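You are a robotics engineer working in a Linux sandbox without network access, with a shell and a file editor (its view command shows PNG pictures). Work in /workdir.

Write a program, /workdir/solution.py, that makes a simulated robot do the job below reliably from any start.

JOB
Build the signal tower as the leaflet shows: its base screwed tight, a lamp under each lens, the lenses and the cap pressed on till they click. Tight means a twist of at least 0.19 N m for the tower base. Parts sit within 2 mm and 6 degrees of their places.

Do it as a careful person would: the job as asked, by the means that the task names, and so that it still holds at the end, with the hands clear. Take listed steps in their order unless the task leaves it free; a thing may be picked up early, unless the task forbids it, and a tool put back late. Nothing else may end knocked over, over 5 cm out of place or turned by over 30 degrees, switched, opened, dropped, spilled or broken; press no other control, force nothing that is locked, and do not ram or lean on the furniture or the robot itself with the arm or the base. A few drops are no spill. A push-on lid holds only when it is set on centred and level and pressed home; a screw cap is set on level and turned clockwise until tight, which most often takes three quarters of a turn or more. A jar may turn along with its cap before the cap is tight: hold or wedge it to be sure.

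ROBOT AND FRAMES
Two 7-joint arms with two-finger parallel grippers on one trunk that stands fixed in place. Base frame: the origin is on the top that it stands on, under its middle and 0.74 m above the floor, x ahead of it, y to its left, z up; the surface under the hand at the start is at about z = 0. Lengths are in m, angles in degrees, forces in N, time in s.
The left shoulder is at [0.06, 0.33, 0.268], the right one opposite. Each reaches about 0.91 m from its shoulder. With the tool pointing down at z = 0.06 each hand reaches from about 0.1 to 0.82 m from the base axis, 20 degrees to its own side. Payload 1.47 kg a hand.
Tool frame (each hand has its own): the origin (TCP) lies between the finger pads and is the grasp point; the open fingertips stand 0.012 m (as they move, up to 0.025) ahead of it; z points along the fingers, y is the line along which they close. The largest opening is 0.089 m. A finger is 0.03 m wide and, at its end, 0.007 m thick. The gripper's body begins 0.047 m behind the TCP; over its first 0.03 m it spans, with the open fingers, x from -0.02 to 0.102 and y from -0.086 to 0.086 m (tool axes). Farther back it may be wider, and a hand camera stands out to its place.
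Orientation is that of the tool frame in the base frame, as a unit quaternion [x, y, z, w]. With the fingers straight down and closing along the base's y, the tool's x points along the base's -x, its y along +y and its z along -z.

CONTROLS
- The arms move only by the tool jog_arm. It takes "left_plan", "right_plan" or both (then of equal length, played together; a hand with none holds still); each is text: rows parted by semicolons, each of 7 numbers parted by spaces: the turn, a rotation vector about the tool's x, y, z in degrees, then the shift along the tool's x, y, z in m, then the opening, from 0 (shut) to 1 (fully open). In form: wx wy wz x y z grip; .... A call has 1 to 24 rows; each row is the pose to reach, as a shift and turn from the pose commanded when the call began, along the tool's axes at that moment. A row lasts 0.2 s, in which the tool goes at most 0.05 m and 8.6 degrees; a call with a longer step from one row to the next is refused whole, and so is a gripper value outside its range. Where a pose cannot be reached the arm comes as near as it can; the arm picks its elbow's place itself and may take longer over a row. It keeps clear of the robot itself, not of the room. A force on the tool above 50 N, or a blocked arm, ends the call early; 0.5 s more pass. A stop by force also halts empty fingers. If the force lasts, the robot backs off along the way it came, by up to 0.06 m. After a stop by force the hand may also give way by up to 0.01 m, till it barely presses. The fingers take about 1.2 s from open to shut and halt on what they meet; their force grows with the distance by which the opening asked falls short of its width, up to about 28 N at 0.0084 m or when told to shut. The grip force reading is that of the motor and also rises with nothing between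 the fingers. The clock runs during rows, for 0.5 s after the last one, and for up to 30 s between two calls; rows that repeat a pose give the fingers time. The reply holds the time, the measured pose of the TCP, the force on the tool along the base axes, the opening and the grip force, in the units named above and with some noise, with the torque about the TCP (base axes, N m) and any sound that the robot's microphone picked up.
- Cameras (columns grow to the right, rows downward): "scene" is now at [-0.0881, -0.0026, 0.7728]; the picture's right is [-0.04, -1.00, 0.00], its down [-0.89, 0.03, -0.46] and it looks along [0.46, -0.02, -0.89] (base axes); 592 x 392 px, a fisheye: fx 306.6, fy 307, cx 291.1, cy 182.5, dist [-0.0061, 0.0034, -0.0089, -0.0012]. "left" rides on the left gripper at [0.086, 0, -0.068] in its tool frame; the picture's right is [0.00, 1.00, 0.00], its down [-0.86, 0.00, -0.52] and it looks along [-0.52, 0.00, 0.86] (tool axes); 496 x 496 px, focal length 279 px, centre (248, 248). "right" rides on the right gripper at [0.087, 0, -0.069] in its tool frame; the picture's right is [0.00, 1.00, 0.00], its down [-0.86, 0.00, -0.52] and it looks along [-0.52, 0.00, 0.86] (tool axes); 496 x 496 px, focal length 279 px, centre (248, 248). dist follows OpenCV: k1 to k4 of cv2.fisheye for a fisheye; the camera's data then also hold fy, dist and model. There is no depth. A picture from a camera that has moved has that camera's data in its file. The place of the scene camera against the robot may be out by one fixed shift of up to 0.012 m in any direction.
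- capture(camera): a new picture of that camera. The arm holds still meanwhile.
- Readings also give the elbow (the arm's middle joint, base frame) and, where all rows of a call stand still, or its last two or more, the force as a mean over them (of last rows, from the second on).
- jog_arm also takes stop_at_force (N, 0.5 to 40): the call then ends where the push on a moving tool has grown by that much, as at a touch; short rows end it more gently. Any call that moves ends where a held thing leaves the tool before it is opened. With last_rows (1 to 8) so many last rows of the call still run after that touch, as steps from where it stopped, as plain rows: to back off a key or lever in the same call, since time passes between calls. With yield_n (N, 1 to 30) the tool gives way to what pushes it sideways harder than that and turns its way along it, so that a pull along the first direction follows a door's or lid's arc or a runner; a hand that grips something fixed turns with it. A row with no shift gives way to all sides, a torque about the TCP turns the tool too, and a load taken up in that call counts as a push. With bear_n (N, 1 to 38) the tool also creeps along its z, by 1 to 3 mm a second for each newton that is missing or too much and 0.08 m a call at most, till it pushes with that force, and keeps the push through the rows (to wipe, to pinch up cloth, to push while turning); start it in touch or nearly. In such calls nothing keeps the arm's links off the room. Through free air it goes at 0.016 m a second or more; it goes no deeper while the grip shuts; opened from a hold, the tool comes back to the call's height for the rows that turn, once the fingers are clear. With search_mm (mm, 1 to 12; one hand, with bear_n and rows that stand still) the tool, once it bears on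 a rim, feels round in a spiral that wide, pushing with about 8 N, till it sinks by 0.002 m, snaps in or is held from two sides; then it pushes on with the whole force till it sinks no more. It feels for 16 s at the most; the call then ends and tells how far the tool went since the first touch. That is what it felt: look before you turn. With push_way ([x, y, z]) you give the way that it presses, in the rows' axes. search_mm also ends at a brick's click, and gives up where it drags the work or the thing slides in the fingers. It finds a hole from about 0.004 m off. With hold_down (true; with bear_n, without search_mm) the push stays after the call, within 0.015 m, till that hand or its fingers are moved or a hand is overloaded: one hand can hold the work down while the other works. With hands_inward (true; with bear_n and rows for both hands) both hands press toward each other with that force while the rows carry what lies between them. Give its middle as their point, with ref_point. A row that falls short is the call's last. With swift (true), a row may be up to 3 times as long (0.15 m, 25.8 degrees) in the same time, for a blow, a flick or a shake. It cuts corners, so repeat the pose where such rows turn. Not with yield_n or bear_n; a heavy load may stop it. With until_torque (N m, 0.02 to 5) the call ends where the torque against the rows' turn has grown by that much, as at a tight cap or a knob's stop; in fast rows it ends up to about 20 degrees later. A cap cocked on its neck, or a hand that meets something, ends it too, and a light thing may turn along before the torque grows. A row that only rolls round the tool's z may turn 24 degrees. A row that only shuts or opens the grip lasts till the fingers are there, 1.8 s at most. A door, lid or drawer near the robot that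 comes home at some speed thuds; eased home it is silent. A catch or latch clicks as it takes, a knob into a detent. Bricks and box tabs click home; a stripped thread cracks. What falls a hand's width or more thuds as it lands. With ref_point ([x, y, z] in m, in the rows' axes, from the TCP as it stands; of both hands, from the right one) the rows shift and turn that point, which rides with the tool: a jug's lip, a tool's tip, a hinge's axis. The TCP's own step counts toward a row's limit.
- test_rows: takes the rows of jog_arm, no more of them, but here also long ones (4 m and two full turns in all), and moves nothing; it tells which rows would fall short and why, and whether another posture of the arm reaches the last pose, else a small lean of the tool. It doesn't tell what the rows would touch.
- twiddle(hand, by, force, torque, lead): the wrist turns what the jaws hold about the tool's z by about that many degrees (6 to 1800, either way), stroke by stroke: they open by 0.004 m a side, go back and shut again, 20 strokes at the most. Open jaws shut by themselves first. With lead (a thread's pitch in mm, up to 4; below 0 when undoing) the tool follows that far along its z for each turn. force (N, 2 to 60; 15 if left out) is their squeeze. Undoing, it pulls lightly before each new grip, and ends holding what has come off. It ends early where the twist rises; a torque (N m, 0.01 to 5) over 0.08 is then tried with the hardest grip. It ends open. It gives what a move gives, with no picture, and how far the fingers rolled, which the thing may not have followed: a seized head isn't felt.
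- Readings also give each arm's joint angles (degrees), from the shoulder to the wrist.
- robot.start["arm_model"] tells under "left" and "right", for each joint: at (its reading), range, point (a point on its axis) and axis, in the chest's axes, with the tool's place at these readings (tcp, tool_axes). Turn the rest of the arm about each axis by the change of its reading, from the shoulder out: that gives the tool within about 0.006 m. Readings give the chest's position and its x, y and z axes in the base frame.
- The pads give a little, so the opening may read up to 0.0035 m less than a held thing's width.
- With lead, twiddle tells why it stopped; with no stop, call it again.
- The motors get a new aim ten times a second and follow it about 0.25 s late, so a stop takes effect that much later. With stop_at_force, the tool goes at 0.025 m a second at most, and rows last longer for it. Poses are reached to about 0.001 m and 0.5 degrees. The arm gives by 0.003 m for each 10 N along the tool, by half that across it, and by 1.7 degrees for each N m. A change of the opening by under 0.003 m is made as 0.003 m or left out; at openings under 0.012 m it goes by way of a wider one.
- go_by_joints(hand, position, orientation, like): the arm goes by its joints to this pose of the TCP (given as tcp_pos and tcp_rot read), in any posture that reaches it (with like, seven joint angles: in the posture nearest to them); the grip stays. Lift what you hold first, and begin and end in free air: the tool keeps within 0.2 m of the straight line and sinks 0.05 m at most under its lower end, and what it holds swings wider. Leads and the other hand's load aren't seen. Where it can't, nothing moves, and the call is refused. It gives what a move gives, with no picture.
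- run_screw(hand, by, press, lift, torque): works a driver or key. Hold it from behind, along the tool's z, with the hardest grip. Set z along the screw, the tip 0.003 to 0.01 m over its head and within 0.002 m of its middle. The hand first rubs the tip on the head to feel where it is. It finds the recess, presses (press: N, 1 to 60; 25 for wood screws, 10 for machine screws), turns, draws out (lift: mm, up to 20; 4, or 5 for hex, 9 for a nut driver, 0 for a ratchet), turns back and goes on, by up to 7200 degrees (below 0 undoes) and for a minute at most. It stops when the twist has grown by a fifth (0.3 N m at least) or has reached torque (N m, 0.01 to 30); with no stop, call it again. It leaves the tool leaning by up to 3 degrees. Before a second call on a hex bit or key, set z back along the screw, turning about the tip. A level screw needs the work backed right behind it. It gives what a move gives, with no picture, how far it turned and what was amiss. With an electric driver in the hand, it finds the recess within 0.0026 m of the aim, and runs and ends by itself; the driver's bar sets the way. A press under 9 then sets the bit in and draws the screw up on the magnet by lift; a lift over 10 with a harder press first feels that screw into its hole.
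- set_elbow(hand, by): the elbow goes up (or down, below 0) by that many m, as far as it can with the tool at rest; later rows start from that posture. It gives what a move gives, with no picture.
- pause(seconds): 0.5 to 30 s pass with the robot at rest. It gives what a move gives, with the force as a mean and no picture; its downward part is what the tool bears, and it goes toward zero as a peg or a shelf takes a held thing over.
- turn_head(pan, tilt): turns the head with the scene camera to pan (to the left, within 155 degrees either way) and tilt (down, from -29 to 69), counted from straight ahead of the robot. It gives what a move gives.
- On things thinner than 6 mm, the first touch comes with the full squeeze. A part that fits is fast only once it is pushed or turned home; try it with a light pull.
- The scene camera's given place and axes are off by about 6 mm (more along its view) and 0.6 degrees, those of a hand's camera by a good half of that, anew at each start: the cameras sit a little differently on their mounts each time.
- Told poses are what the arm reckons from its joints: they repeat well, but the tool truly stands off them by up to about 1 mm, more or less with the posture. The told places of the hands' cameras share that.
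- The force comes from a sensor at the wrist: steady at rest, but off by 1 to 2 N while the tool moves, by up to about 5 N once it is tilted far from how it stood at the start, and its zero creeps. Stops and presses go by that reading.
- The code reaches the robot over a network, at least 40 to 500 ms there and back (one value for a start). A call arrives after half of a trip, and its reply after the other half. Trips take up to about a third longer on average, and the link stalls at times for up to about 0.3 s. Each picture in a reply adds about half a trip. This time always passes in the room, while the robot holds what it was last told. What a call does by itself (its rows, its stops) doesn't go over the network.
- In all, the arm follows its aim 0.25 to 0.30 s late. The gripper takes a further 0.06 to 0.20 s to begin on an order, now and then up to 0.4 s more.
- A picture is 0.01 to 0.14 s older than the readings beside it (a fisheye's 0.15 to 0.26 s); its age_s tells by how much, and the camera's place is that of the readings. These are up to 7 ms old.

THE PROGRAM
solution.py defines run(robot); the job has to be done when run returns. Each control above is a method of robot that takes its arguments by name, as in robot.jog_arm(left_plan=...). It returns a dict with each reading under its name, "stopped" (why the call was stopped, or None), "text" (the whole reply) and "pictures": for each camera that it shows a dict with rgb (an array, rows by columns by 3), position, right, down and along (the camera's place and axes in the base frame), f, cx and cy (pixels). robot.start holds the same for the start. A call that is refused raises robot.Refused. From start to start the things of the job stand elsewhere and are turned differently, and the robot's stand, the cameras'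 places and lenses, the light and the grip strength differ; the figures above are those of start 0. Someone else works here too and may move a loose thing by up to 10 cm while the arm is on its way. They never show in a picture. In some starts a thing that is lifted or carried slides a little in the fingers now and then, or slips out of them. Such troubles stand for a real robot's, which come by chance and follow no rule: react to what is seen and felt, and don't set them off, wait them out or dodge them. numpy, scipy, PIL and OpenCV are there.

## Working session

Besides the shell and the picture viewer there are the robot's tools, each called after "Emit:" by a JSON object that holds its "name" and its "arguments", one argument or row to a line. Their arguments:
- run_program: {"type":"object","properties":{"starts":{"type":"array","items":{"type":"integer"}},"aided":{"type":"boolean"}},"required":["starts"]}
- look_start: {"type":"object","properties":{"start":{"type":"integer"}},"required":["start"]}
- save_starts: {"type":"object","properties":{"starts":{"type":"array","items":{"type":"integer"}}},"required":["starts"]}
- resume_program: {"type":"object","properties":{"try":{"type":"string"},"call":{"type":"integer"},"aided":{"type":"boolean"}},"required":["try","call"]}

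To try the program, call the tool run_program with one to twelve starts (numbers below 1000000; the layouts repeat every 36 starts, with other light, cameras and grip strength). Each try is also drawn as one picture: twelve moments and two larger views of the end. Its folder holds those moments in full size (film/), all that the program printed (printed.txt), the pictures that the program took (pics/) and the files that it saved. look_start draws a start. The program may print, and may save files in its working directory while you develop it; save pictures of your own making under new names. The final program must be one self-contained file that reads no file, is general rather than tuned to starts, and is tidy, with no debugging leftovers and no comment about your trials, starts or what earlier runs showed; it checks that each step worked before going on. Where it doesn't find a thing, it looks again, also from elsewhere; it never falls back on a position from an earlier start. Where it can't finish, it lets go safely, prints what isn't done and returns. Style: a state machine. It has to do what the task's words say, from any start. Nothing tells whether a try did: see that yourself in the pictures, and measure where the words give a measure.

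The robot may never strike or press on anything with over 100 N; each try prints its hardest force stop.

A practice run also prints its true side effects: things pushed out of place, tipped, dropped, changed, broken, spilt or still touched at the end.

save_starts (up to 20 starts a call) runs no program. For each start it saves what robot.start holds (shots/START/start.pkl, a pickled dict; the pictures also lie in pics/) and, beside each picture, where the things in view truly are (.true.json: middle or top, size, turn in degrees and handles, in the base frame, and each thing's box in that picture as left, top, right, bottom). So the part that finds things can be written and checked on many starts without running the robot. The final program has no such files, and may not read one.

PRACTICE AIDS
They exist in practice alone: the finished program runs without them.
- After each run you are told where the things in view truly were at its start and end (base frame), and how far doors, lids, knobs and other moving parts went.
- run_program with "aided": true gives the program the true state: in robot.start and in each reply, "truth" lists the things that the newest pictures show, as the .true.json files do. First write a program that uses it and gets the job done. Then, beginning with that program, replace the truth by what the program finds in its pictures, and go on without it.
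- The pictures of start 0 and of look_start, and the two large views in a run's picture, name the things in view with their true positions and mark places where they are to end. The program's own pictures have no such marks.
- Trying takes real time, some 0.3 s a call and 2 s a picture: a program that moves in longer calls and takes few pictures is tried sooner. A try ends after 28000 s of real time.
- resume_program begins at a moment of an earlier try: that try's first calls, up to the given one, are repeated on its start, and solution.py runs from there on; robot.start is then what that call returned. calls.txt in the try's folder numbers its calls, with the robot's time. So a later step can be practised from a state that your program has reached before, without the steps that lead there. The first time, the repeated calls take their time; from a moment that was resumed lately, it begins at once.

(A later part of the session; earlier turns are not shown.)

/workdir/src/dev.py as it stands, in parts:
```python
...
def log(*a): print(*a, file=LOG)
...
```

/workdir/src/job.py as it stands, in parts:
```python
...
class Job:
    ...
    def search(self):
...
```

Emit:
{"name": "run_program", "arguments": {
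  "starts": [95,1000,1026,1053,1007,1049,1046,1009,1041,1050,1019,1022],
  "aided": true
}}

```text
start 95: the program ran to its end; ended at 869 s after 453 calls; force stops 0; side effects: none; picture: runs/052_start95/film.png
truly, at the start (base frame, m): weighted tower foot middle [0.306, 0.095, 0.017], turned -124.0 degrees; plug-in lamp middle [0.378, 0.407, 0.016], turned -179.0 degrees; plug-in lamp middle [0.43, 0.292, 0.02], turned -72.0 degrees; plug-in lamp middle [0.426, 0.257, 0.02], turned -80.0 degrees; plug-in lamp middle [0.252, 0.289, 0.02], turned 179.0 degrees; tower base middle [0.266, 0.336, 0.024], turned 90.0 degrees; green lens middle [0.329, -0.168, 0.026], turned 91.0 degrees; blue lens middle [0.419, -0.158, 0.022], turned -11.0 degrees; orange lens middle [0.328, -0.086, 0.026], turned 91.0 degrees; red lens middle [0.236, -0.145, 0.026], turned 17.0 degrees; tower cap middle [0.417, 0.354, 0.014], turned -97.0 degrees; signal tower leaflet middle [0.561, 0.09, 0.133], turned -90.0 degrees; box of terminals middle [0.748, -0.069, 0.215], turned -90.0 degrees; box of crimp lugs middle [0.738, 0.085, 0.2], turned -91.0 degrees; lamp tray middle [0.321, 0.3, 0.007], turned -90.0 degrees; lens tray middle [0.287, -0.128, 0.006], turned -89.0 degrees
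truly, at the end (base frame, m): weighted tower foot middle [0.306, 0.096, 0.017], turned -124.0 degrees; tower base middle [0.306, 0.096, 0.04], turned 7.0 degrees; green lens middle [0.306, 0.096, 0.076], turned 110.0 degrees; blue lens middle [0.306, 0.096, 0.114], turned -10.0 degrees; orange lens middle [0.306, 0.096, 0.152], turned 113.0 degrees; red lens middle [0.306, 0.096, 0.191], turned 17.0 degrees; tower cap middle [0.306, 0.096, 0.217], turned -158.0 degrees; lamp tray middle [0.321, 0.3, 0.007], turned -90.0 degrees; orange work t-shirt middle [0.273, 0.619, 0.04], its own corners (two of the hem, then the upper outer ends) [[0.151, 0.622, 0.002], [0.282, 0.631, 0.002], [0.175, 0.506, 0.009], [0.188, 0.683, 0.001]], the middle of its top edge [0.388, 0.593, 0.005], 14% lying open; lens tray middle [0.287, -0.128, 0.006], turned -89.0 degrees
The tower is built.
calls 453 time 868.9

start 1000: the program ran to its end; ended at 759 s after 405 calls; force stops 0; side effects: none; picture: runs/052_start1000/film.png
truly, at the start (base frame, m): weighted tower foot middle [0.279, 0.034, 0.017], turned 122.0 degrees; plug-in lamp middle [0.258, 0.361, 0.016], turned -109.0 degrees; plug-in lamp middle [0.308, 0.344, 0.016], turned -42.0 degrees; plug-in lamp middle [0.246, 0.228, 0.02], turned 81.0 degrees; plug-in lamp middle [0.352, 0.233, 0.02], turned -178.0 degrees; tower base middle [0.174, 0.276, 0.024], turned 11.0 degrees; green lens middle [0.282, -0.211, 0.026], turned 90.0 degrees; blue lens middle [0.2, -0.129, 0.026], turned 90.0 degrees; orange lens middle [0.377, -0.23, 0.022], turned -81.0 degrees; red lens middle [0.274, -0.137, 0.026], turned 170.0 degrees; tower cap middle [0.34, 0.289, 0.014], turned -5.0 degrees; box of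 terminals middle [0.698, 0.315, 0.165], turned -89.0 degrees; box of wood screws middle [0.683, 0.176, 0.17], turned -91.0 degrees; box of crimp lugs middle [0.688, 0.467, 0.16], turned -91.0 degrees; signal tower leaflet middle [0.512, 0.034, 0.133], turned -89.0 degrees; lamp tray middle [0.271, 0.25, 0.007], turned -90.0 degrees
truly, at the end (base frame, m): weighted tower foot middle [0.279, 0.034, 0.017], turned 122.0 degrees; tower base middle [0.279, 0.034, 0.04], turned 18.0 degrees; green lens middle [0.279, 0.034, 0.076], turned 89.0 degrees; blue lens middle [0.279, 0.034, 0.114], turned 119.0 degrees; orange lens middle [0.279, 0.034, 0.152], turned -81.0 degrees; red lens middle [0.279, 0.034, 0.191], turned 170.0 degrees; tower cap middle [0.279, 0.034, 0.217], turned 7.0 degrees; orange work t-shirt middle [0.222, 0.569, 0.04], its own corners (two of the hem, then the upper outer ends) [[0.101, 0.572, 0.002], [0.232, 0.581, 0.002], [0.125, 0.456, 0.009], [0.137, 0.633, 0.001]], the middle of its top edge [0.338, 0.543, 0.005], 14% lying open; lamp tray middle [0.27, 0.25, 0.007], turned -90.0 degrees; box of wall plugs middle [0.693, -0.433, 0.26], turned -90.0 degrees; lens tray middle [0.241, -0.17, 0.006], turned -90.0 degrees; box of wall plugs middle [0.693, -0.436, 0.18], turned -91.0 degrees; box of crimp lugs middle [0.688, 0.467, 0.16], turned -91.0 degrees; box of terminals middle [0.698, 0.315, 0.165], turned -89.0 degrees; box of wood screws middle [0.683, 0.594, 0.23], turned -91.0 degrees
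The tower is built.
calls 405 time 758.6

start 1026: the program ran to its end; ended at 797 s after 415 calls; force stops 0; side effects: none; picture: runs/052_start1026/film.png
truly, at the start (base frame, m): weighted tower foot middle [0.212, 0.007, 0.017], turned -17.0 degrees; plug-in lamp middle [0.332, 0.312, 0.016], turned -44.0 degrees; plug-in lamp middle [0.412, 0.237, 0.02], turned 76.0 degrees; plug-in lamp middle [0.349, 0.158, 0.02], turned -90.0 degrees; plug-in lamp middle [0.418, 0.315, 0.016], turned -22.0 degrees; tower base middle [0.239, 0.253, 0.024], turned -160.0 degrees; green lens middle [0.261, -0.269, 0.026], turned 110.0 degrees; blue lens middle [0.25, -0.179, 0.026], turned 90.0 degrees; orange lens middle [0.332, -0.179, 0.026], turned 90.0 degrees; red lens middle [0.43, -0.286, 0.022], turned -114.0 degrees; tower cap middle [0.324, 0.206, 0.014], turned 1.0 degrees; signal tower leaflet middle [0.561, -0.01, 0.133], turned -90.0 degrees; lamp tray middle [0.321, 0.2, 0.007], turned -90.0 degrees; box of crimp lugs middle [0.738, -0.015, 0.2], turned -91.0 degrees; box of terminals middle [0.748, -0.169, 0.215], turned -90.0 degrees; lens tray middle [0.291, -0.22, 0.006], turned -90.0 degrees
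truly, at the end (base frame, m): weighted tower foot middle [0.212, 0.008, 0.017], turned -17.0 degrees; tower base middle [0.212, 0.008, 0.04], turned -180.0 degrees; green lens middle [0.212, 0.008, 0.076], turned 112.0 degrees; blue lens middle [0.212, 0.008, 0.114], turned 121.0 degrees; orange lens middle [0.212, 0.008, 0.152], turned 110.0 degrees; red lens middle [0.212, 0.008, 0.191], turned -62.0 degrees; tower cap middle [0.212, 0.008, 0.217], turned -30.0 degrees; orange work t-shirt middle [0.273, 0.519, 0.04], its own corners (two of the hem, then the upper outer ends) [[0.151, 0.522, 0.002], [0.282, 0.531, 0.002], [0.175, 0.406, 0.009], [0.187, 0.583, 0.001]], the middle of its top edge [0.388, 0.493, 0.005], 14% lying open; lens tray middle [0.291, -0.22, 0.006], turned -90.0 degrees; lamp tray middle [0.322, 0.201, 0.007], turned -90.0 degrees
The tower is built.
calls 415 time 796.5

start 1053: the program ran to its end; ended at 764 s after 414 calls; force stops 0; side effects: none; picture: runs/052_start1053/film.png
truly, at the start (base frame, m): weighted tower foot middle [0.326, -0.009, 0.017], turned 72.0 degrees; plug-in lamp middle [0.316, 0.314, 0.016], turned 110.0 degrees; plug-in lamp middle [0.231, 0.187, 0.02], turned 35.0 degrees; plug-in lamp middle [0.368, 0.175, 0.02], turned 8.0 degrees; plug-in lamp middle [0.286, 0.21, 0.02], turned 80.0 degrees; tower base middle [0.142, 0.226, 0.02], turned -112.0 degrees; green lens middle [0.326, -0.235, 0.026], turned 3.0 degrees; blue lens middle [0.25, -0.179, 0.026], turned 90.0 degrees; orange lens middle [0.408, -0.186, 0.022], turned -37.0 degrees; red lens middle [0.25, -0.261, 0.026], turned 90.0 degrees; tower cap middle [0.378, 0.234, 0.014], turned 144.0 degrees; lamp tray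 middle [0.321, 0.2, 0.007], turned -90.0 degrees; box of terminals middle [0.748, 0.265, 0.165], turned -89.0 degrees; box of wood screws middle [0.733, 0.126, 0.17], turned -91.0 degrees; signal tower leaflet middle [0.561, -0.01, 0.133], turned -90.0 degrees; lens tray middle [0.291, -0.22, 0.006], turned -90.0 degrees
truly, at the end (base frame, m): weighted tower foot middle [0.326, -0.009, 0.017], turned 72.0 degrees; tower base middle [0.326, -0.009, 0.04], turned -107.0 degrees; green lens middle [0.326, -0.009, 0.076], turned 35.0 degrees; blue lens middle [0.326, -0.009, 0.114], turned 83.0 degrees; orange lens middle [0.326, -0.009, 0.152], turned -42.0 degrees; red lens middle [0.326, -0.009, 0.191], turned 100.0 degrees; tower cap middle [0.326, -0.009, 0.217], turned 144.0 degrees; orange work t-shirt middle [0.273, 0.519, 0.04], its own corners (two of the hem, then the upper outer ends) [[0.151, 0.522, 0.002], [0.282, 0.531, 0.002], [0.175, 0.406, 0.009], [0.187, 0.583, 0.001]], the middle of its top edge [0.388, 0.493, 0.005], 14% lying open; lens tray middle [0.291, -0.22, 0.006], turned -90.0 degrees; lamp tray middle [0.321, 0.2, 0.007], turned -90.0 degrees
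The tower is built.
calls 414 time 764.2

start 1007: the program ran to its end; ended at 814 s after 425 calls; force stops 0; side effects: none; picture: runs/052_start1007/film.png
truly, at the start (base frame, m): weighted tower foot middle [0.223, -0.013, 0.017], turned -178.0 degrees; plug-in lamp middle [0.369, 0.164, 0.02], turned 110.0 degrees; plug-in lamp middle [0.273, 0.159, 0.02], turned -59.0 degrees; plug-in lamp middle [0.408, 0.329, 0.009], turned -169.0 degrees; plug-in lamp middle [0.405, 0.158, 0.02], turned -90.0 degrees; tower base middle [0.149, 0.21, 0.02], turned -62.0 degrees; green lens middle [0.408, -0.225, 0.022], turned -70.0 degrees; blue lens middle [0.334, -0.249, 0.026], turned -13.0 degrees; orange lens middle [0.332, -0.179, 0.026], turned 90.0 degrees; red lens middle [0.25, -0.261, 0.026], turned 90.0 degrees; tower cap middle [0.325, 0.225, 0.014], turned 14.0 degrees; signal tower leaflet middle [0.561, -0.01, 0.133], turned -90.0 degrees; lamp tray middle [0.321, 0.2, 0.007], turned -90.0 degrees; lens tray middle [0.291, -0.22, 0.006], turned -90.0 degrees; box of terminals middle [0.748, -0.169, 0.215], turned -90.0 degrees; box of crimp lugs middle [0.738, -0.015, 0.2], turned -91.0 degrees
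truly, at the end (base frame, m): weighted tower foot middle [0.223, -0.013, 0.017], turned -178.0 degrees; tower base middle [0.223, -0.013, 0.04], turned -84.0 degrees; green lens middle [0.223, -0.013, 0.076], turned -30.0 degrees; blue lens middle [0.223, -0.013, 0.114], turned -14.0 degrees; orange lens middle [0.223, -0.013, 0.152], turned 91.0 degrees; red lens middle [0.223, -0.013, 0.191], turned 111.0 degrees; tower cap middle [0.223, -0.013, 0.217], turned -6.0 degrees; orange work t-shirt middle [0.273, 0.519, 0.04], its own corners (two of the hem, then the upper outer ends) [[0.151, 0.522, 0.002], [0.282, 0.531, 0.002], [0.175, 0.406, 0.009], [0.187, 0.583, 0.001]], the middle of its top edge [0.388, 0.493, 0.005], 14% lying open; lens tray middle [0.291, -0.22, 0.006], turned -90.0 degrees; lamp tray middle [0.321, 0.2, 0.007], turned -90.0 degrees
The tower is built.
calls 425 time 813.9

start 1049: the program ran to its end; ended at 918 s after 413 calls; force stops 0; side effects: none; picture: runs/052_start1049/film.png
truly, at the start (base frame, m): weighted tower foot middle [0.343, -0.016, 0.017], turned 141.0 degrees; plug-in lamp middle [0.209, 0.161, 0.02], turned 123.0 degrees; plug-in lamp middle [0.364, 0.227, 0.02], turned -35.0 degrees; plug-in lamp middle [0.426, 0.261, 0.02], turned 178.0 degrees; plug-in lamp middle [0.405, 0.158, 0.02], turned -90.0 degrees; tower base middle [0.238, 0.249, 0.024], turned -65.0 degrees; green lens middle [0.332, -0.261, 0.026], turned 90.0 degrees; blue lens middle [0.243, -0.196, 0.026], turned 0.0 degrees; orange lens middle [0.483, -0.274, 0.022], turned 103.0 degrees; red lens middle [0.235, -0.267, 0.026], turned -26.0 degrees; tower cap middle [0.405, 0.311, 0.01], turned 96.0 degrees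; signal tower leaflet middle [0.57, 0.011, 0.133], turned -90.0 degrees; lamp tray middle [0.321, 0.2, 0.007], turned -90.0 degrees; box of wood screws middle [0.733, 0.126, 0.17], turned -91.0 degrees; lens tray middle [0.291, -0.22, 0.006], turned -90.0 degrees; box of terminals middle [0.748, 0.265, 0.165], turned -89.0 degrees
truly, at the end (base frame, m): weighted tower foot middle [0.343, -0.016, 0.017], turned 141.0 degrees; tower base middle [0.343, -0.016, 0.04], turned -67.0 degrees; green lens middle [0.343, -0.016, 0.076], turned 109.0 degrees; blue lens middle [0.343, -0.016, 0.114], turned -17.0 degrees; orange lens middle [0.343, -0.016, 0.152], turned -147.0 degrees; red lens middle [0.343, -0.016, 0.191], turned 5.0 degrees; tower cap middle [0.343, -0.016, 0.217], turned 116.0 degrees; orange work t-shirt middle [0.273, 0.519, 0.04], its own corners (two of the hem, then the upper outer ends) [[0.151, 0.522, 0.002], [0.282, 0.531, 0.002], [0.175, 0.406, 0.009], [0.187, 0.583, 0.001]], the middle of its top edge [0.388, 0.493, 0.005], 14% lying open; lens tray middle [0.291, -0.22, 0.006], turned -90.0 degrees; lamp tray middle [0.32, 0.2, 0.007], turned -90.0 degrees
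The tower is built.
calls 413 time 918.3

start 1046: the program ran to its end; ended at 925 s after 424 calls; force stops 0; side effects: none; picture: runs/052_start1046/film.png
truly, at the start (base frame, m): weighted tower foot middle [0.317, 0.037, 0.017], turned 64.0 degrees; plug-in lamp middle [0.322, 0.384, 0.009], turned -10.0 degrees; plug-in lamp middle [0.254, 0.198, 0.02], turned -149.0 degrees; plug-in lamp middle [0.372, 0.362, 0.016], turned 43.0 degrees; plug-in lamp middle [0.405, 0.208, 0.02], turned -90.0 degrees; tower base middle [0.254, 0.265, 0.024], turned -101.0 degrees; green lens middle [0.344, -0.201, 0.026], turned 107.0 degrees; blue lens middle [0.428, -0.234, 0.022], turned 136.0 degrees; orange lens middle [0.256, -0.217, 0.026], turned -4.0 degrees; red lens middle [0.248, -0.123, 0.026], turned 111.0 degrees; tower cap middle [0.387, 0.294, 0.014], turned -159.0 degrees; signal tower leaflet middle [0.56, 0.074, 0.133], turned -90.0 degrees; lamp tray middle [0.321, 0.25, 0.007], turned -90.0 degrees; box of wood screws middle [0.733, 0.176, 0.17], turned -91.0 degrees; lens tray middle [0.291, -0.17, 0.006], turned -90.0 degrees; box of terminals middle [0.748, 0.315, 0.165], turned -89.0 degrees
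truly, at the end (base frame, m): weighted tower foot middle [0.317, 0.037, 0.017], turned 64.0 degrees; tower base middle [0.317, 0.037, 0.04], turned -94.0 degrees; green lens middle [0.317, 0.037, 0.076], turned 127.0 degrees; blue lens middle [0.317, 0.037, 0.114], turned 177.0 degrees; orange lens middle [0.317, 0.037, 0.152], turned -5.0 degrees; red lens middle [0.317, 0.037, 0.191], turned 115.0 degrees; tower cap middle [0.317, 0.037, 0.217], turned -140.0 degrees; orange work t-shirt middle [0.273, 0.569, 0.04], its own corners (two of the hem, then the upper outer ends) [[0.151, 0.572, 0.002], [0.282, 0.581, 0.002], [0.175, 0.456, 0.009], [0.188, 0.633, 0.001]], the middle of its top edge [0.388, 0.543, 0.005], 14% lying open; lamp tray middle [0.321, 0.25, 0.007], turned -90.0 degrees; lens tray middle [0.291, -0.17, 0.006], turned -90.0 degrees
The tower is built.
calls 424 time 925.3

start 1009: the program ran to its end; ended at 866 s after 386 calls; force stops 0; side effects: none; picture: runs/052_start1009/film.png
truly, at the start (base frame, m): weighted tower foot middle [0.222, -0.068, 0.017], turned 62.0 degrees; plug-in lamp middle [0.208, 0.115, 0.02], turned -90.0 degrees; plug-in lamp middle [0.293, 0.108, 0.02], turned -90.0 degrees; plug-in lamp middle [0.349, 0.108, 0.02], turned -90.0 degrees; plug-in lamp middle [0.405, 0.108, 0.02], turned -90.0 degrees; tower base middle [0.242, 0.175, 0.024], turned 7.0 degrees; green lens middle [0.332, -0.311, 0.026], turned 90.0 degrees; blue lens middle [0.25, -0.229, 0.026], turned 90.0 degrees; orange lens middle [0.431, -0.339, 0.022], turned -156.0 degrees; red lens middle [0.25, -0.311, 0.026], turned 90.0 degrees; tower cap middle [0.423, 0.265, 0.01], turned -104.0 degrees; signal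 tower leaflet middle [0.561, -0.06, 0.133], turned -90.0 degrees; box of terminals middle [0.748, -0.219, 0.215], turned -90.0 degrees; lens tray middle [0.291, -0.27, 0.006], turned -90.0 degrees; lamp tray middle [0.321, 0.15, 0.007], turned -90.0 degrees; box of terminals middle [0.748, -0.217, 0.165], turned -91.0 degrees
truly, at the end (base frame, m): weighted tower foot middle [0.222, -0.068, 0.017], turned 62.0 degrees; tower base middle [0.222, -0.068, 0.04], turned 13.0 degrees; green lens middle [0.222, -0.068, 0.076], turned 130.0 degrees; blue lens middle [0.222, -0.068, 0.114], turned 79.0 degrees; orange lens middle [0.222, -0.068, 0.152], turned -109.0 degrees; red lens middle [0.222, -0.068, 0.191], turned 109.0 degrees; tower cap middle [0.222, -0.068, 0.217], turned -103.0 degrees; orange work t-shirt middle [0.273, 0.469, 0.04], its own corners (two of the hem, then the upper outer ends) [[0.151, 0.472, 0.002], [0.282, 0.481, 0.002], [0.175, 0.356, 0.009], [0.187, 0.533, 0.001]], the middle of its top edge [0.388, 0.443, 0.005], 14% lying open; lens tray middle [0.291, -0.27, 0.006], turned -90.0 degrees; lamp tray middle [0.32, 0.151, 0.007], turned -90.0 degrees
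The tower is built.
calls 386 time 865.8

start 1041: the program ran to its end; ended at 790 s after 410 calls; force stops 0; side effects: none; picture: runs/052_start1041/film.png
truly, at the start (base frame, m): weighted tower foot middle [0.231, -0.005, 0.017], turned 118.0 degrees; plug-in lamp middle [0.253, 0.185, 0.02], turned 53.0 degrees; plug-in lamp middle [0.334, 0.309, 0.016], turned 59.0 degrees; plug-in lamp middle [0.208, 0.19, 0.02], turned 157.0 degrees; plug-in lamp middle [0.317, 0.24, 0.02], turned 89.0 degrees; tower base middle [0.266, 0.236, 0.024], turned 90.0 degrees; green lens middle [0.33, -0.251, 0.026], turned 103.0 degrees; blue lens middle [0.25, -0.179, 0.026], turned 90.0 degrees; orange lens middle [0.332, -0.179, 0.026], turned 90.0 degrees; red lens middle [0.25, -0.261, 0.026], turned 90.0 degrees; tower cap middle [0.418, 0.233, 0.014], turned 175.0 degrees; signal tower leaflet middle [0.561, -0.01, 0.133], turned -90.0 degrees; box of terminals middle [0.748, -0.169, 0.215], turned -90.0 degrees; lens tray middle [0.291, -0.22, 0.006], turned -90.0 degrees; box of crimp lugs middle [0.738, -0.015, 0.2], turned -91.0 degrees; box of terminals middle [0.748, 0.265, 0.165], turned -89.0 degrees
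truly, at the end (base frame, m): weighted tower foot middle [0.231, -0.004, 0.017], turned 118.0 degrees; tower base middle [0.231, -0.004, 0.04], turned 15.0 degrees; green lens middle [0.231, -0.004, 0.076], turned -166.0 degrees; blue lens middle [0.231, -0.004, 0.114], turned 80.0 degrees; orange lens middle [0.231, -0.004, 0.152], turned 100.0 degrees; red lens middle [0.231, -0.004, 0.191], turned 158.0 degrees; tower cap middle [0.231, -0.004, 0.217], turned -134.0 degrees; orange work t-shirt middle [0.273, 0.519, 0.04], its own corners (two of the hem, then the upper outer ends) [[0.151, 0.522, 0.002], [0.282, 0.531, 0.002], [0.175, 0.406, 0.009], [0.188, 0.583, 0.001]], the middle of its top edge [0.388, 0.493, 0.005], 14% lying open; lens tray middle [0.291, -0.22, 0.006], turned -90.0 degrees; lamp tray middle [0.321, 0.2, 0.007], turned -90.0 degrees
The tower is built.
calls 410 time 790.3

start 1050: the program ran to its end; ended at 850 s after 384 calls; force stops 0; side effects: none; picture: runs/052_start1050/film.png
truly, at the start (base frame, m): weighted tower foot middle [0.215, 0.008, 0.017], turned 79.0 degrees; plug-in lamp middle [0.232, 0.204, 0.02], turned 89.0 degrees; plug-in lamp middle [0.319, 0.17, 0.02], turned 115.0 degrees; plug-in lamp middle [0.36, 0.309, 0.016], turned -82.0 degrees; plug-in lamp middle [0.343, 0.232, 0.02], turned -123.0 degrees; tower base middle [0.268, 0.257, 0.024], turned -109.0 degrees; green lens middle [0.415, -0.221, 0.022], turned -160.0 degrees; blue lens middle [0.25, -0.179, 0.026], turned 90.0 degrees; orange lens middle [0.332, -0.179, 0.026], turned 90.0 degrees; red lens middle [0.291, -0.254, 0.026], turned -29.0 degrees; tower cap middle [0.399, 0.251, 0.014], turned 91.0 degrees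; signal tower leaflet middle [0.564, 0.002, 0.133], turned -91.0 degrees; lamp tray middle [0.321, 0.2, 0.007], turned -90.0 degrees; lens tray middle [0.291, -0.22, 0.006], turned -90.0 degrees; box of crimp lugs middle [0.738, -0.015, 0.2], turned -91.0 degrees; box of terminals middle [0.748, -0.169, 0.215], turned -90.0 degrees
truly, at the end (base frame, m): weighted tower foot middle [0.215, 0.008, 0.017], turned 79.0 degrees; tower base middle [0.215, 0.008, 0.04], turned 179.0 degrees; green lens middle [0.215, 0.008, 0.076], turned -68.0 degrees; blue lens middle [0.215, 0.008, 0.114], turned 151.0 degrees; orange lens middle [0.215, 0.008, 0.152], turned 110.0 degrees; red lens middle [0.215, 0.008, 0.191], turned -29.0 degrees; tower cap middle [0.215, 0.008, 0.217], turned 101.0 degrees; orange work t-shirt middle [0.273, 0.519, 0.04], its own corners (two of the hem, then the upper outer ends) [[0.151, 0.522, 0.002], [0.282, 0.531, 0.002], [0.175, 0.406, 0.009], [0.188, 0.583, 0.001]], the middle of its top edge [0.388, 0.493, 0.005], 14% lying open; lens tray middle [0.291, -0.22, 0.006], turned -90.0 degrees; lamp tray middle [0.321, 0.2, 0.007], turned -90.0 degrees
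The tower is built.
calls 384 time 849.5

start 1019: the program ran to its end; ended at 827 s after 399 calls; force stops 0; side effects: none; picture: runs/052_start1019/film.png
truly, at the start (base frame, m): weighted tower foot middle [0.219, 0.003, 0.017], turned -13.0 degrees; plug-in lamp middle [0.237, 0.158, 0.02], turned -90.0 degrees; plug-in lamp middle [0.342, 0.219, 0.02], turned 75.0 degrees; plug-in lamp middle [0.328, 0.182, 0.02], turned 103.0 degrees; plug-in lamp middle [0.421, 0.226, 0.02], turned -41.0 degrees; tower base middle [0.248, 0.218, 0.024], turned -13.0 degrees; green lens middle [0.333, -0.283, 0.026], turned 91.0 degrees; blue lens middle [0.235, -0.216, 0.026], turned -22.0 degrees; orange lens middle [0.332, -0.201, 0.026], turned 91.0 degrees; red lens middle [0.413, -0.218, 0.022], turned 152.0 degrees; tower cap middle [0.35, 0.31, 0.01], turned -44.0 degrees; box of terminals middle [0.748, 0.265, 0.165], turned -89.0 degrees; signal tower leaflet middle [0.565, -0.022, 0.133], turned -91.0 degrees; box of crimp lugs middle [0.738, 0.417, 0.16], turned -91.0 degrees; lamp tray middle [0.321, 0.2, 0.007], turned -90.0 degrees; box of wood screws middle [0.733, 0.126, 0.17], turned -91.0 degrees
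truly, at the end (base frame, m): weighted tower foot middle [0.219, 0.004, 0.017], turned -13.0 degrees; tower base middle [0.219, 0.004, 0.04], turned 2.0 degrees; green lens middle [0.219, 0.004, 0.076], turned 89.0 degrees; blue lens middle [0.219, 0.004, 0.114], turned -8.0 degrees; orange lens middle [0.219, 0.004, 0.152], turned 111.0 degrees; red lens middle [0.219, 0.004, 0.191], turned -109.0 degrees; tower cap middle [0.219, 0.004, 0.217], turned -174.0 degrees; orange work t-shirt middle [0.273, 0.519, 0.04], its own corners (two of the hem, then the upper outer ends) [[0.151, 0.522, 0.002], [0.282, 0.531, 0.002], [0.175, 0.406, 0.009], [0.188, 0.583, 0.001]], the middle of its top edge [0.388, 0.493, 0.005], 14% lying open; lens tray middle [0.291, -0.242, 0.006], turned -89.0 degrees; lamp tray middle [0.321, 0.2, 0.007], turned -90.0 degrees
The tower is built.
calls 399 time 826.6

start 1022: the program ran to its end; ended at 876 s after 411 calls; force stops 0; side effects: none; picture: runs/052_start1022/film.png
truly, at the start (base frame, m): weighted tower foot middle [0.291, 0.01, 0.017], turned 105.0 degrees; plug-in lamp middle [0.397, 0.309, 0.016], turned -47.0 degrees; plug-in lamp middle [0.425, 0.223, 0.02], turned 143.0 degrees; plug-in lamp middle [0.294, 0.219, 0.02], turned 64.0 degrees; plug-in lamp middle [0.319, 0.157, 0.02], turned -64.0 degrees; tower base middle [0.155, 0.227, 0.02], turned -3.0 degrees; green lens middle [0.332, -0.261, 0.026], turned 90.0 degrees; blue lens middle [0.25, -0.179, 0.026], turned 90.0 degrees; orange lens middle [0.332, -0.179, 0.026], turned 90.0 degrees; red lens middle [0.412, -0.208, 0.022], turned -147.0 degrees; tower cap middle [0.366, 0.236, 0.014], turned 90.0 degrees; box of terminals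 middle [0.748, 0.265, 0.165], turned -89.0 degrees; lamp tray middle [0.321, 0.2, 0.007], turned -90.0 degrees; signal tower leaflet middle [0.569, -0.026, 0.133], turned -91.0 degrees; box of wood screws middle [0.733, 0.126, 0.17], turned -91.0 degrees; box of crimp lugs middle [0.738, 0.417, 0.16], turned -91.0 degrees
truly, at the end (base frame, m): weighted tower foot middle [0.291, 0.01, 0.017], turned 105.0 degrees; tower base middle [0.291, 0.01, 0.04], turned 5.0 degrees; green lens middle [0.291, 0.01, 0.076], turned 89.0 degrees; blue lens middle [0.291, 0.01, 0.114], turned 113.0 degrees; orange lens middle [0.291, 0.01, 0.152], turned 121.0 degrees; red lens middle [0.291, 0.01, 0.191], turned -147.0 degrees; tower cap middle [0.291, 0.01, 0.217], turned 110.0 degrees; orange work t-shirt middle [0.273, 0.519, 0.04], its own corners (two of the hem, then the upper outer ends) [[0.151, 0.522, 0.002], [0.282, 0.531, 0.002], [0.175, 0.406, 0.009], [0.188, 0.583, 0.001]], the middle of its top edge [0.388, 0.493, 0.005], 14% lying open; lens tray middle [0.291, -0.22, 0.006], turned -90.0 degrees; lamp tray middle [0.321, 0.2, 0.007], turned -90.0 degrees
The tower is built.
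calls 411 time 875.6
```

```bash
cd /workdir && cat > tmp/chk.py <<'E'
import sys,re,numpy as np
for r in sys.argv[1:]:
    L=open(r+'/log.txt').read().split('\n')
    txt='\n'.join(L)
    heard=re.findall(r'heard[^\]]*',txt)
    other=[h for h in heard if not re.fullmatch(r"heard: snap'",h)]
    tz=[re.search(r'Tz(\S+)',l).group(1) for l in L if 'until_torque' in l]
    F=[(np.abs(np.array(m.group(1).split(),float)),l) for l in L for m in [re.search(r'F\[([^\]]*)\]',l)] if m]
    states=re.findall(r'== (\w+)',txt)
    extra={s:states.count(s)-n for s,n in dict(APPROACH=10,GRIP=10,CARRY=10,SEAT=10,PRESS=5,SCREW=1,INSPECT=10,SET_DOWN=0,SEARCH=0,RECOVER=0,CLEAR=0,MEND=0).items() if states.count(s)!=n}
    print(r.split('/')[-1],'snaps',txt.count('snap'),'Tz',tz,'Fz',max(f[0][2] for f in F),'Fxy',round(max(np.hypot(*f[0][:2]) for f in F),1),extra,other,'cpu',max(map(float,re.findall(r'cpu (\S+)',txt)),default=0))
E
python3 tmp/chk.py runs/052_*; cat runs/052_start1022/printed.txt; cat runs/052_start1022/calls.txt | tail -3
```

```text
052_start1000 snaps 5 Tz ['-0.17', '-0.34'] Fz 25.1 Fxy 3.2 {} [] cpu 7.9
052_start1007 snaps 5 Tz ['-0.28'] Fz 23.3 Fxy 3.5 {'APPROACH': 3, 'GRIP': 2, 'SET_DOWN': 2} [] cpu 8.0
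052_start1009 snaps 5 Tz ['-0.26'] Fz 23.7 Fxy 3.4 {} [] cpu 7.1
052_start1019 snaps 5 Tz ['-0.32'] Fz 23.4 Fxy 3.1 {} [] cpu 7.2
052_start1022 snaps 5 Tz ['-0.33'] Fz 24.7 Fxy 3.9 {} [] cpu 6.9
052_start1026 snaps 5 Tz ['-0.20'] Fz 22.4 Fxy 3.9 {'APPROACH': 2} [] cpu 7.5
052_start1041 snaps 5 Tz ['-0.12', '-0.30'] Fz 25.0 Fxy 3.9 {} [] cpu 6.6
052_start1046 snaps 5 Tz ['-0.21'] Fz 22.9 Fxy 2.6 {'APPROACH': 2, 'GRIP': 2, 'SET_DOWN': 2} [] cpu 7.3
052_start1049 snaps 5 Tz ['-0.31'] Fz 22.2 Fxy 3.4 {} [] cpu 7.2
052_start1050 snaps 5 Tz ['-0.30'] Fz 23.0 Fxy 3.4 {} [] cpu 7.4
052_start1053 snaps 5 Tz ['-0.23'] Fz 24.8 Fxy 3.1 {} [] cpu 6.5
052_start95 snaps 5 Tz ['-0.20'] Fz 23.5 Fxy 3.8 {} [] cpu 7.7
The tower is built.
calls 411 time 875.6
409 870.2 s jog_arm
410 871.7 s jog_arm
411 875.6 s jog_arm
```

View /workdir/runs/052_start95/film.png

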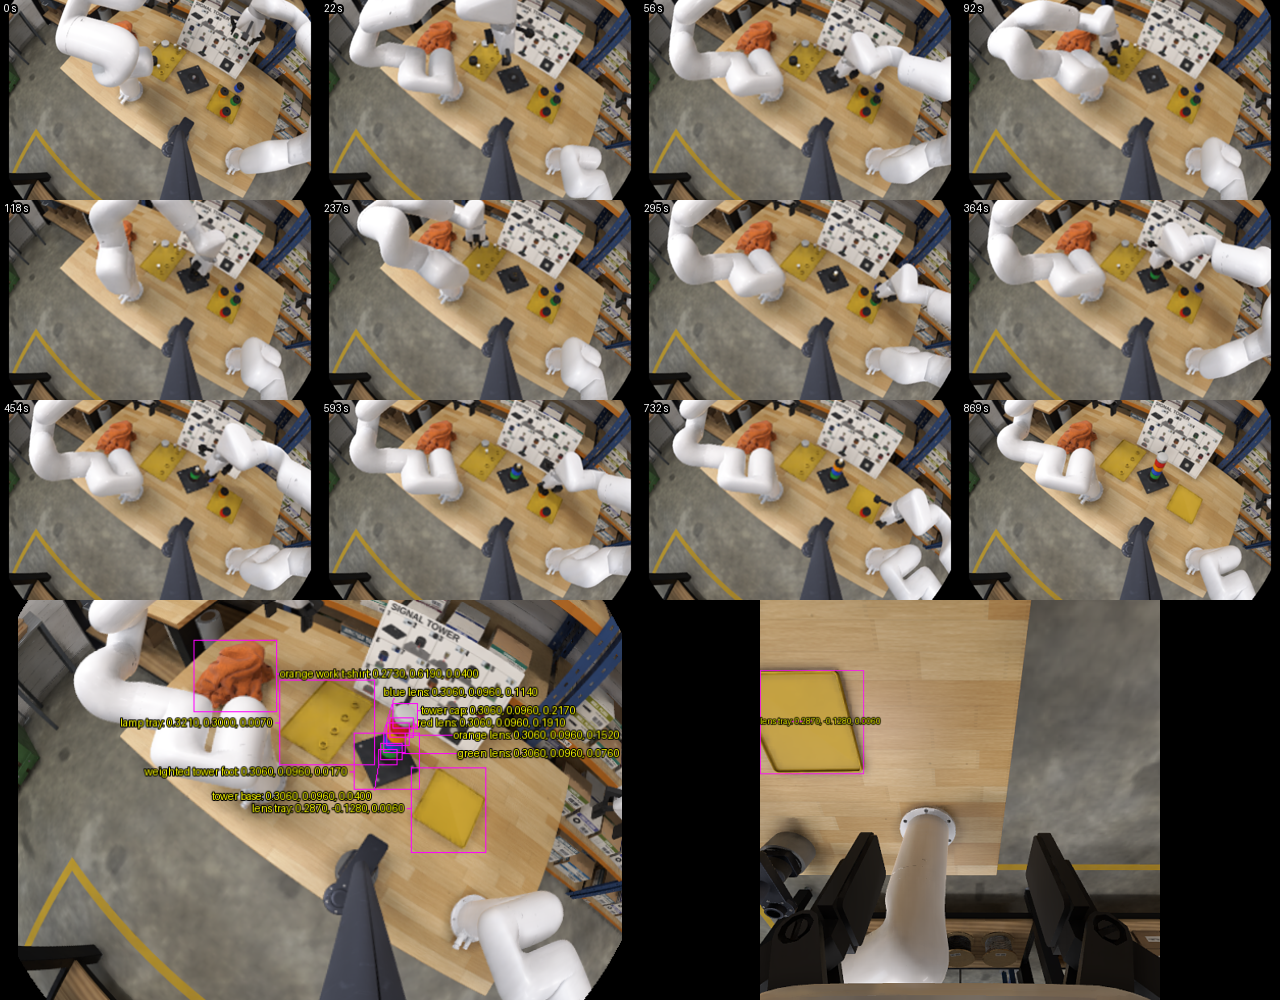

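```bash
cd /workdir && for r in 052_start95 052_start1026 052_start1046 052_start1053 052_start1022; do echo $r; awk '/== SCREW/{f=1} /== INSPECT/{if(f)exit} f' runs/$r/log.txt | tail -n +4 | head -8 | cut -c1-330; done
```

```text
052_start95
 #65 t209 twi l r1 {'by': 1320, 'force': 25, 'torque': 0.15, 'lead': 2.5} p[306.1  95.8  53.6] y-128 l1 F[-0.1  0.   0.2] Tz-0.01 g73.6 [34, -4, 10, 155, 0, 29, -84] ['fingers rolled: 1029.0', 'strokes: 8', 'stopped: the twist at the wrist rose to the torque asked for']
 #66 t213 jog l r16  p[307.5  96.   52.1] y-20 l0 F[-0.3 -0.1  0.1] Tz-0.01 g65.6 [28, -4, 16, 155, 2, 28, 22] 
 #67 t215 jog l r1  p[307.2  95.1  52.4] y-21 l0 F[-1.1 -3.6  0.1] Tz0.04 g50.0  
 #68 t216 jog l r20 {'bear_n': 12, 'until_torque': 0.3} p[307.5  94.9  52.2] y-26 l0 F[-0.8 -0.1  0.3] Tz-0.20 g50.0 [28, -4, 16, 155, 3, 28, 15] ['stopped in row 3 (left hand): the torque grew by the amount asked; the commanded pose is now the measured one']
 #69 t218 jog l r1  p[307.5  94.9  52.1] y-26 l0 F[-0.8 -0.2 -0.1] Tz0.00 g66.0  
 #70 t220 jog l r11  p[307.3  95.4 359.3] y-26 l0 F[-0.3 -0.2 -0.2] Tz0.00 g66.0 [28, -27, 11, 120, 6, 86, 12] 
 #71 t222 go_ l r1  p[299.9 400.5 339.6] y-0 l-0 F[-0.1 -0.2  0.2] Tz0.00 g66.0 [23, -51, -23, 135, -17, 94, 6] 
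052_start1026
 #65 t202 twi l r1 {'by': 1320, 'force': 25, 'torque': 0.15, 'lead': 2.5} p[211.5   7.2  54.1] y-149 l1 F[-0.1 -0.1  0.1] Tz0.01 g73.5 [42, -1, 24, 152, 0, 30, -83] ['fingers rolled: 1030.0', 'strokes: 8', 'stopped: the twist at the wrist rose to the torque asked for']
 #66 t206 jog l r16  p[211.8   8.3  52.4] y-40 l0 F[ 0.3  0.3 -0.1] Tz0.01 g65.5 [39, -1, 26, 152, 1, 29, 24] 
 #67 t208 jog l r1  p[211.3   7.5  52.8] y-40 l0 F[-3.1 -2.4  0.2] Tz0.07 g49.6  
 #68 t211 jog l r20 {'bear_n': 12, 'until_torque': 0.3} p[211.7   7.   52.7] y-53 l0 F[ 1.2 -1.1  0.4] Tz-0.20 g49.6 [39, -1, 26, 152, 1, 29, 11] ['stopped in row 6 (left hand): the torque grew by the amount asked; the commanded pose is now the measured one']
 #69 t212 jog l r1  p[211.7   7.   52.7] y-52 l0 F[0. 0. 0.] Tz0.01 g65.9  
 #70 t215 jog l r11  p[210.9   7.6 360.2] y-52 l0 F[ 0.3 -0.1  0.2] Tz0.00 g65.9 [40, -25, 19, 118, 8, 86, 5] 
 #71 t216 go_ l r1  p[299.4 400.9 340.1] y-0 l-0 F[0.1 0.1 0.1] Tz0.02 g65.9 [23, -51, -23, 134, -17, 94, 6] 
052_start1046
 #65 t210 twi l r1 {'by': 1320, 'force': 25, 'torque': 0.15, 'lead': 2.5} p[316.   37.5  53.6] y160 l-1 F[ 0.6  0.1 -0.1] Tz0.00 g73.6 [26, 4, 22, 146, -1, 31, -151] ['fingers rolled: 1040.0', 'strokes: 7']
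 #66 t215 jog l r20  p[316.3  37.7  53.6] y-60 l0 F[ 0.1  0.  -0.2] Tz0.01 g65.6 [33, 4, 16, 146, -3, 30, -9] 
 #67 t229 twi l r1 {'by': 1320, 'force': 25, 'torque': 0.15, 'lead': 2.5} p[315.7  37.3  53.6] y-84 l0 F[ 0.3  0.  -0.2] Tz0.00 g74.0 [31, 4, 17, 146, -3, 30, -33] ['fingers rolled: 21.0', 'strokes: 2', 'stopped: the twist at the wrist rose to the torque asked for']
 #68 t231 jog l r5  p[316.   37.1  52.3] y-60 l0 F[0.3 0.1 0. ] Tz0.00 g66.0  
 #69 t233 jog l r1  p[315.9  37.1  52.3] y-60 l0 F[ 0.1 -2.5 -0.2] Tz0.02 g49.6  
 #70 t235 jog l r20 {'bear_n': 12, 'until_torque': 0.3} p[316.   37.   52.2] y-70 l-0 F[ 0.  -0.6  0.4] Tz-0.21 g49.6 [32, 4, 17, 146, -2, 30, -19] ['stopped in row 4 (left hand): the torque grew by the amount asked; the commanded pose is now the measured one']
 #71 t236 jog l r1  p[316.   37.   52.1] y-69 l-0 F[ 0.4 -0.1 -0.1] Tz-0.01 g66.0  
 #72 t240 jog l r11  p[315.4  37.2 360.3] y-69 l-0 F[ 0.6  0.2 -0.4] Tz-0.01 g66.0 [31, -18, 15, 113, 4, 84, -25] 
052_start1053
 #66 t200 twi l r1 {'by': 1320, 'force': 25, 'torque': 0.15, 'lead': 2.5} p[325.9  -9.   53.3] y-153 l-0 F[ 0.  -0.4 -0.1] Tz-0.01 g74.0 [23, 12, 29, 136, -10, 34, -93] ['fingers rolled: 1010.0', 'strokes: 8', 'stopped: the twist at the wrist rose to the torque asked for']
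 #67 t204 jog l r15  p[327.   -7.2  52.1] y-50 l0 F[ 0.  -0.3 -0.2] Tz0.00 g66.0 [35, 11, 16, 137, -6, 33, 6] 
 #68 t206 jog l r1  p[326.   -8.3  52.6] y-50 l0 F[-2.5 -1.3  0.6] Tz0.06 g49.6  
 #69 t210 jog l r20 {'bear_n': 12, 'until_torque': 0.3} p[326.5  -9.4  52.4] y-68 l0 F[ 0.7 -2.5 -0.2] Tz-0.23 g49.6 [33, 11, 19, 137, -6, 33, -12] ['stopped in row 8 (left hand): the torque grew by the amount asked; the commanded pose is now the measured one']
 #70 t211 jog l r1  p[326.   -8.5  52.4] y-67 l0 F[ 0.4 -0.4  0.1] Tz-0.01 g65.6  
 #71 t214 jog l r11  p[325.2  -8.3 361. ] y-67 l-0 F[ 0.3 -0.6 -0.2] Tz-0.01 g65.6 [30, -10, 19, 105, 4, 84, -18] 
 #72 t216 go_ l r1  p[299.7 400.2 339.4] y0 l0 F[ 0.1 -0.6 -0.1] Tz-0.01 g65.6 [22, -51, -23, 135, -17, 94, 6] 
052_start1022
 #64 t217 twi l r1 {'by': 1320, 'force': 25, 'torque': 0.15, 'lead': 2.5} p[291.6  10.   53.7] y-128 l0 F[0.  0.8 0. ] Tz-0.01 g73.6 [31, 6, 23, 144, -5, 32, -71] ['fingers rolled: 1040.0', 'strokes: 8', 'stopped: the twist at the wrist rose to the torque asked for']
 #65 t221 jog l r16  p[291.4   9.   52.4] y-20 l-0 F[-0.1  0.5  0.2] Tz-0.01 g66.4 [38, 5, 16, 144, -3, 30, 36] 
 #66 t223 jog l r1  p[291.3   9.8  52.5] y-20 l-0 F[1.2 3.7 0.9] Tz-0.05 g50.0  
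 #67 t224 jog l r20 {'bear_n': 12, 'until_torque': 0.3} p[291.3   9.8  52.5] y-23 l-0 F[0.3 1.4 1.3] Tz-0.33 g50.0 [38, 5, 16, 144, -3, 30, 33] ['stopped in row 3 (left hand): the torque grew by the amount asked; the commanded pose is now the measured one']
 #68 t226 jog l r1  p[291.3   9.8  52.5] y-23 l-0 F[-0.4  0.4  0.1] Tz-0.02 g66.4  
 #69 t229 jog l r11  p[291.5   9.8 359.7] y-23 l-0 F[ 0.1  0.1 -0.6] Tz-0.01 g66.4 [36, -17, 15, 112, 4, 84, 28] 
 #70 t231 go_ l r1  p[299.7 400.5 340. ] y-0 l-0 F[-0.1  0.   0.2] Tz-0.02 g66.4 [23, -51, -23, 135, -17, 94, 6] 
```

```bash
cd /workdir && python3 tmp/chk.py runs/048_start{8,9}* runs/03[4-7]_* 2>/dev/null | cut -d' ' -f1,4-7 | sed 's/ Fz.*//' | tr '\n' ';' | cut -c1-3000
```

```text
048_start84 Tz ['-0.29'];048_start85 Tz ['-0.32', '-0.31'];048_start86 Tz ['-0.11', '-0.31'];048_start87 Tz ['-0.27'];048_start88 Tz ['-0.30'];048_start89 Tz ['-0.25'];048_start90 Tz ['-0.23'];048_start91 Tz ['-0.23'];048_start92 Tz ['-0.30'];048_start93 Tz ['-0.31'];048_start94 Tz ['-0.31'];048_start95 Tz [];034_start2 Tz ['-0.34'];034_start22 Tz ['-0.34'];034_start32 Tz ['-0.26'];034_start35 Tz ['-0.24'];034_start4 Tz ['-0.30'];034_start8 Tz ['-0.25'];035_start36 Tz ['-0.22'];035_start39 Tz ['-0.08', '-0.26'];035_start41 Tz ['-0.16', '-0.32'];035_start42 Tz ['-0.31'];035_start43 Tz ['-0.22', '-0.33'];035_start45 Tz ['-0.33'];035_start46 Tz ['-0.13'];035_start47 Tz ['-0.27'];035_start48 Tz ['-0.26', '-0.34'];035_start50 Tz ['-0.23'];035_start51 Tz ['-0.27'];035_start52 Tz ['-0.28'];036_start47 Tz ['-0.22'];036_start53 Tz ['-0.19', '-0.29'];036_start54 Tz ['-0.32'];036_start55 Tz ['-0.22', '-0.33'];036_start56 Tz [];036_start57 Tz ['-0.20', '-0.30'];036_start59 Tz ['-0.32'];036_start60 Tz ['-0.27'];036_start62 Tz ['-0.32'];036_start63 Tz [];036_start64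 Tz ['-0.25'];036_start65 Tz ['-0.33'];037_start37 Tz ['-0.31'];037_start49 Tz ['-0.29'];037_start56 Tz ['-0.28'];037_start61 Tz ['-0.34'];037_start62 Tz ['-0.32'];037_start63 Tz ['-0.28'];037_start66 Tz ['-0.24', '-0.11', '-0.30'];037_start67 Tz ['-0.29'];037_start69 Tz ['-0.23', '-0.27'];037_start70 Tz ['-0.30'];
```

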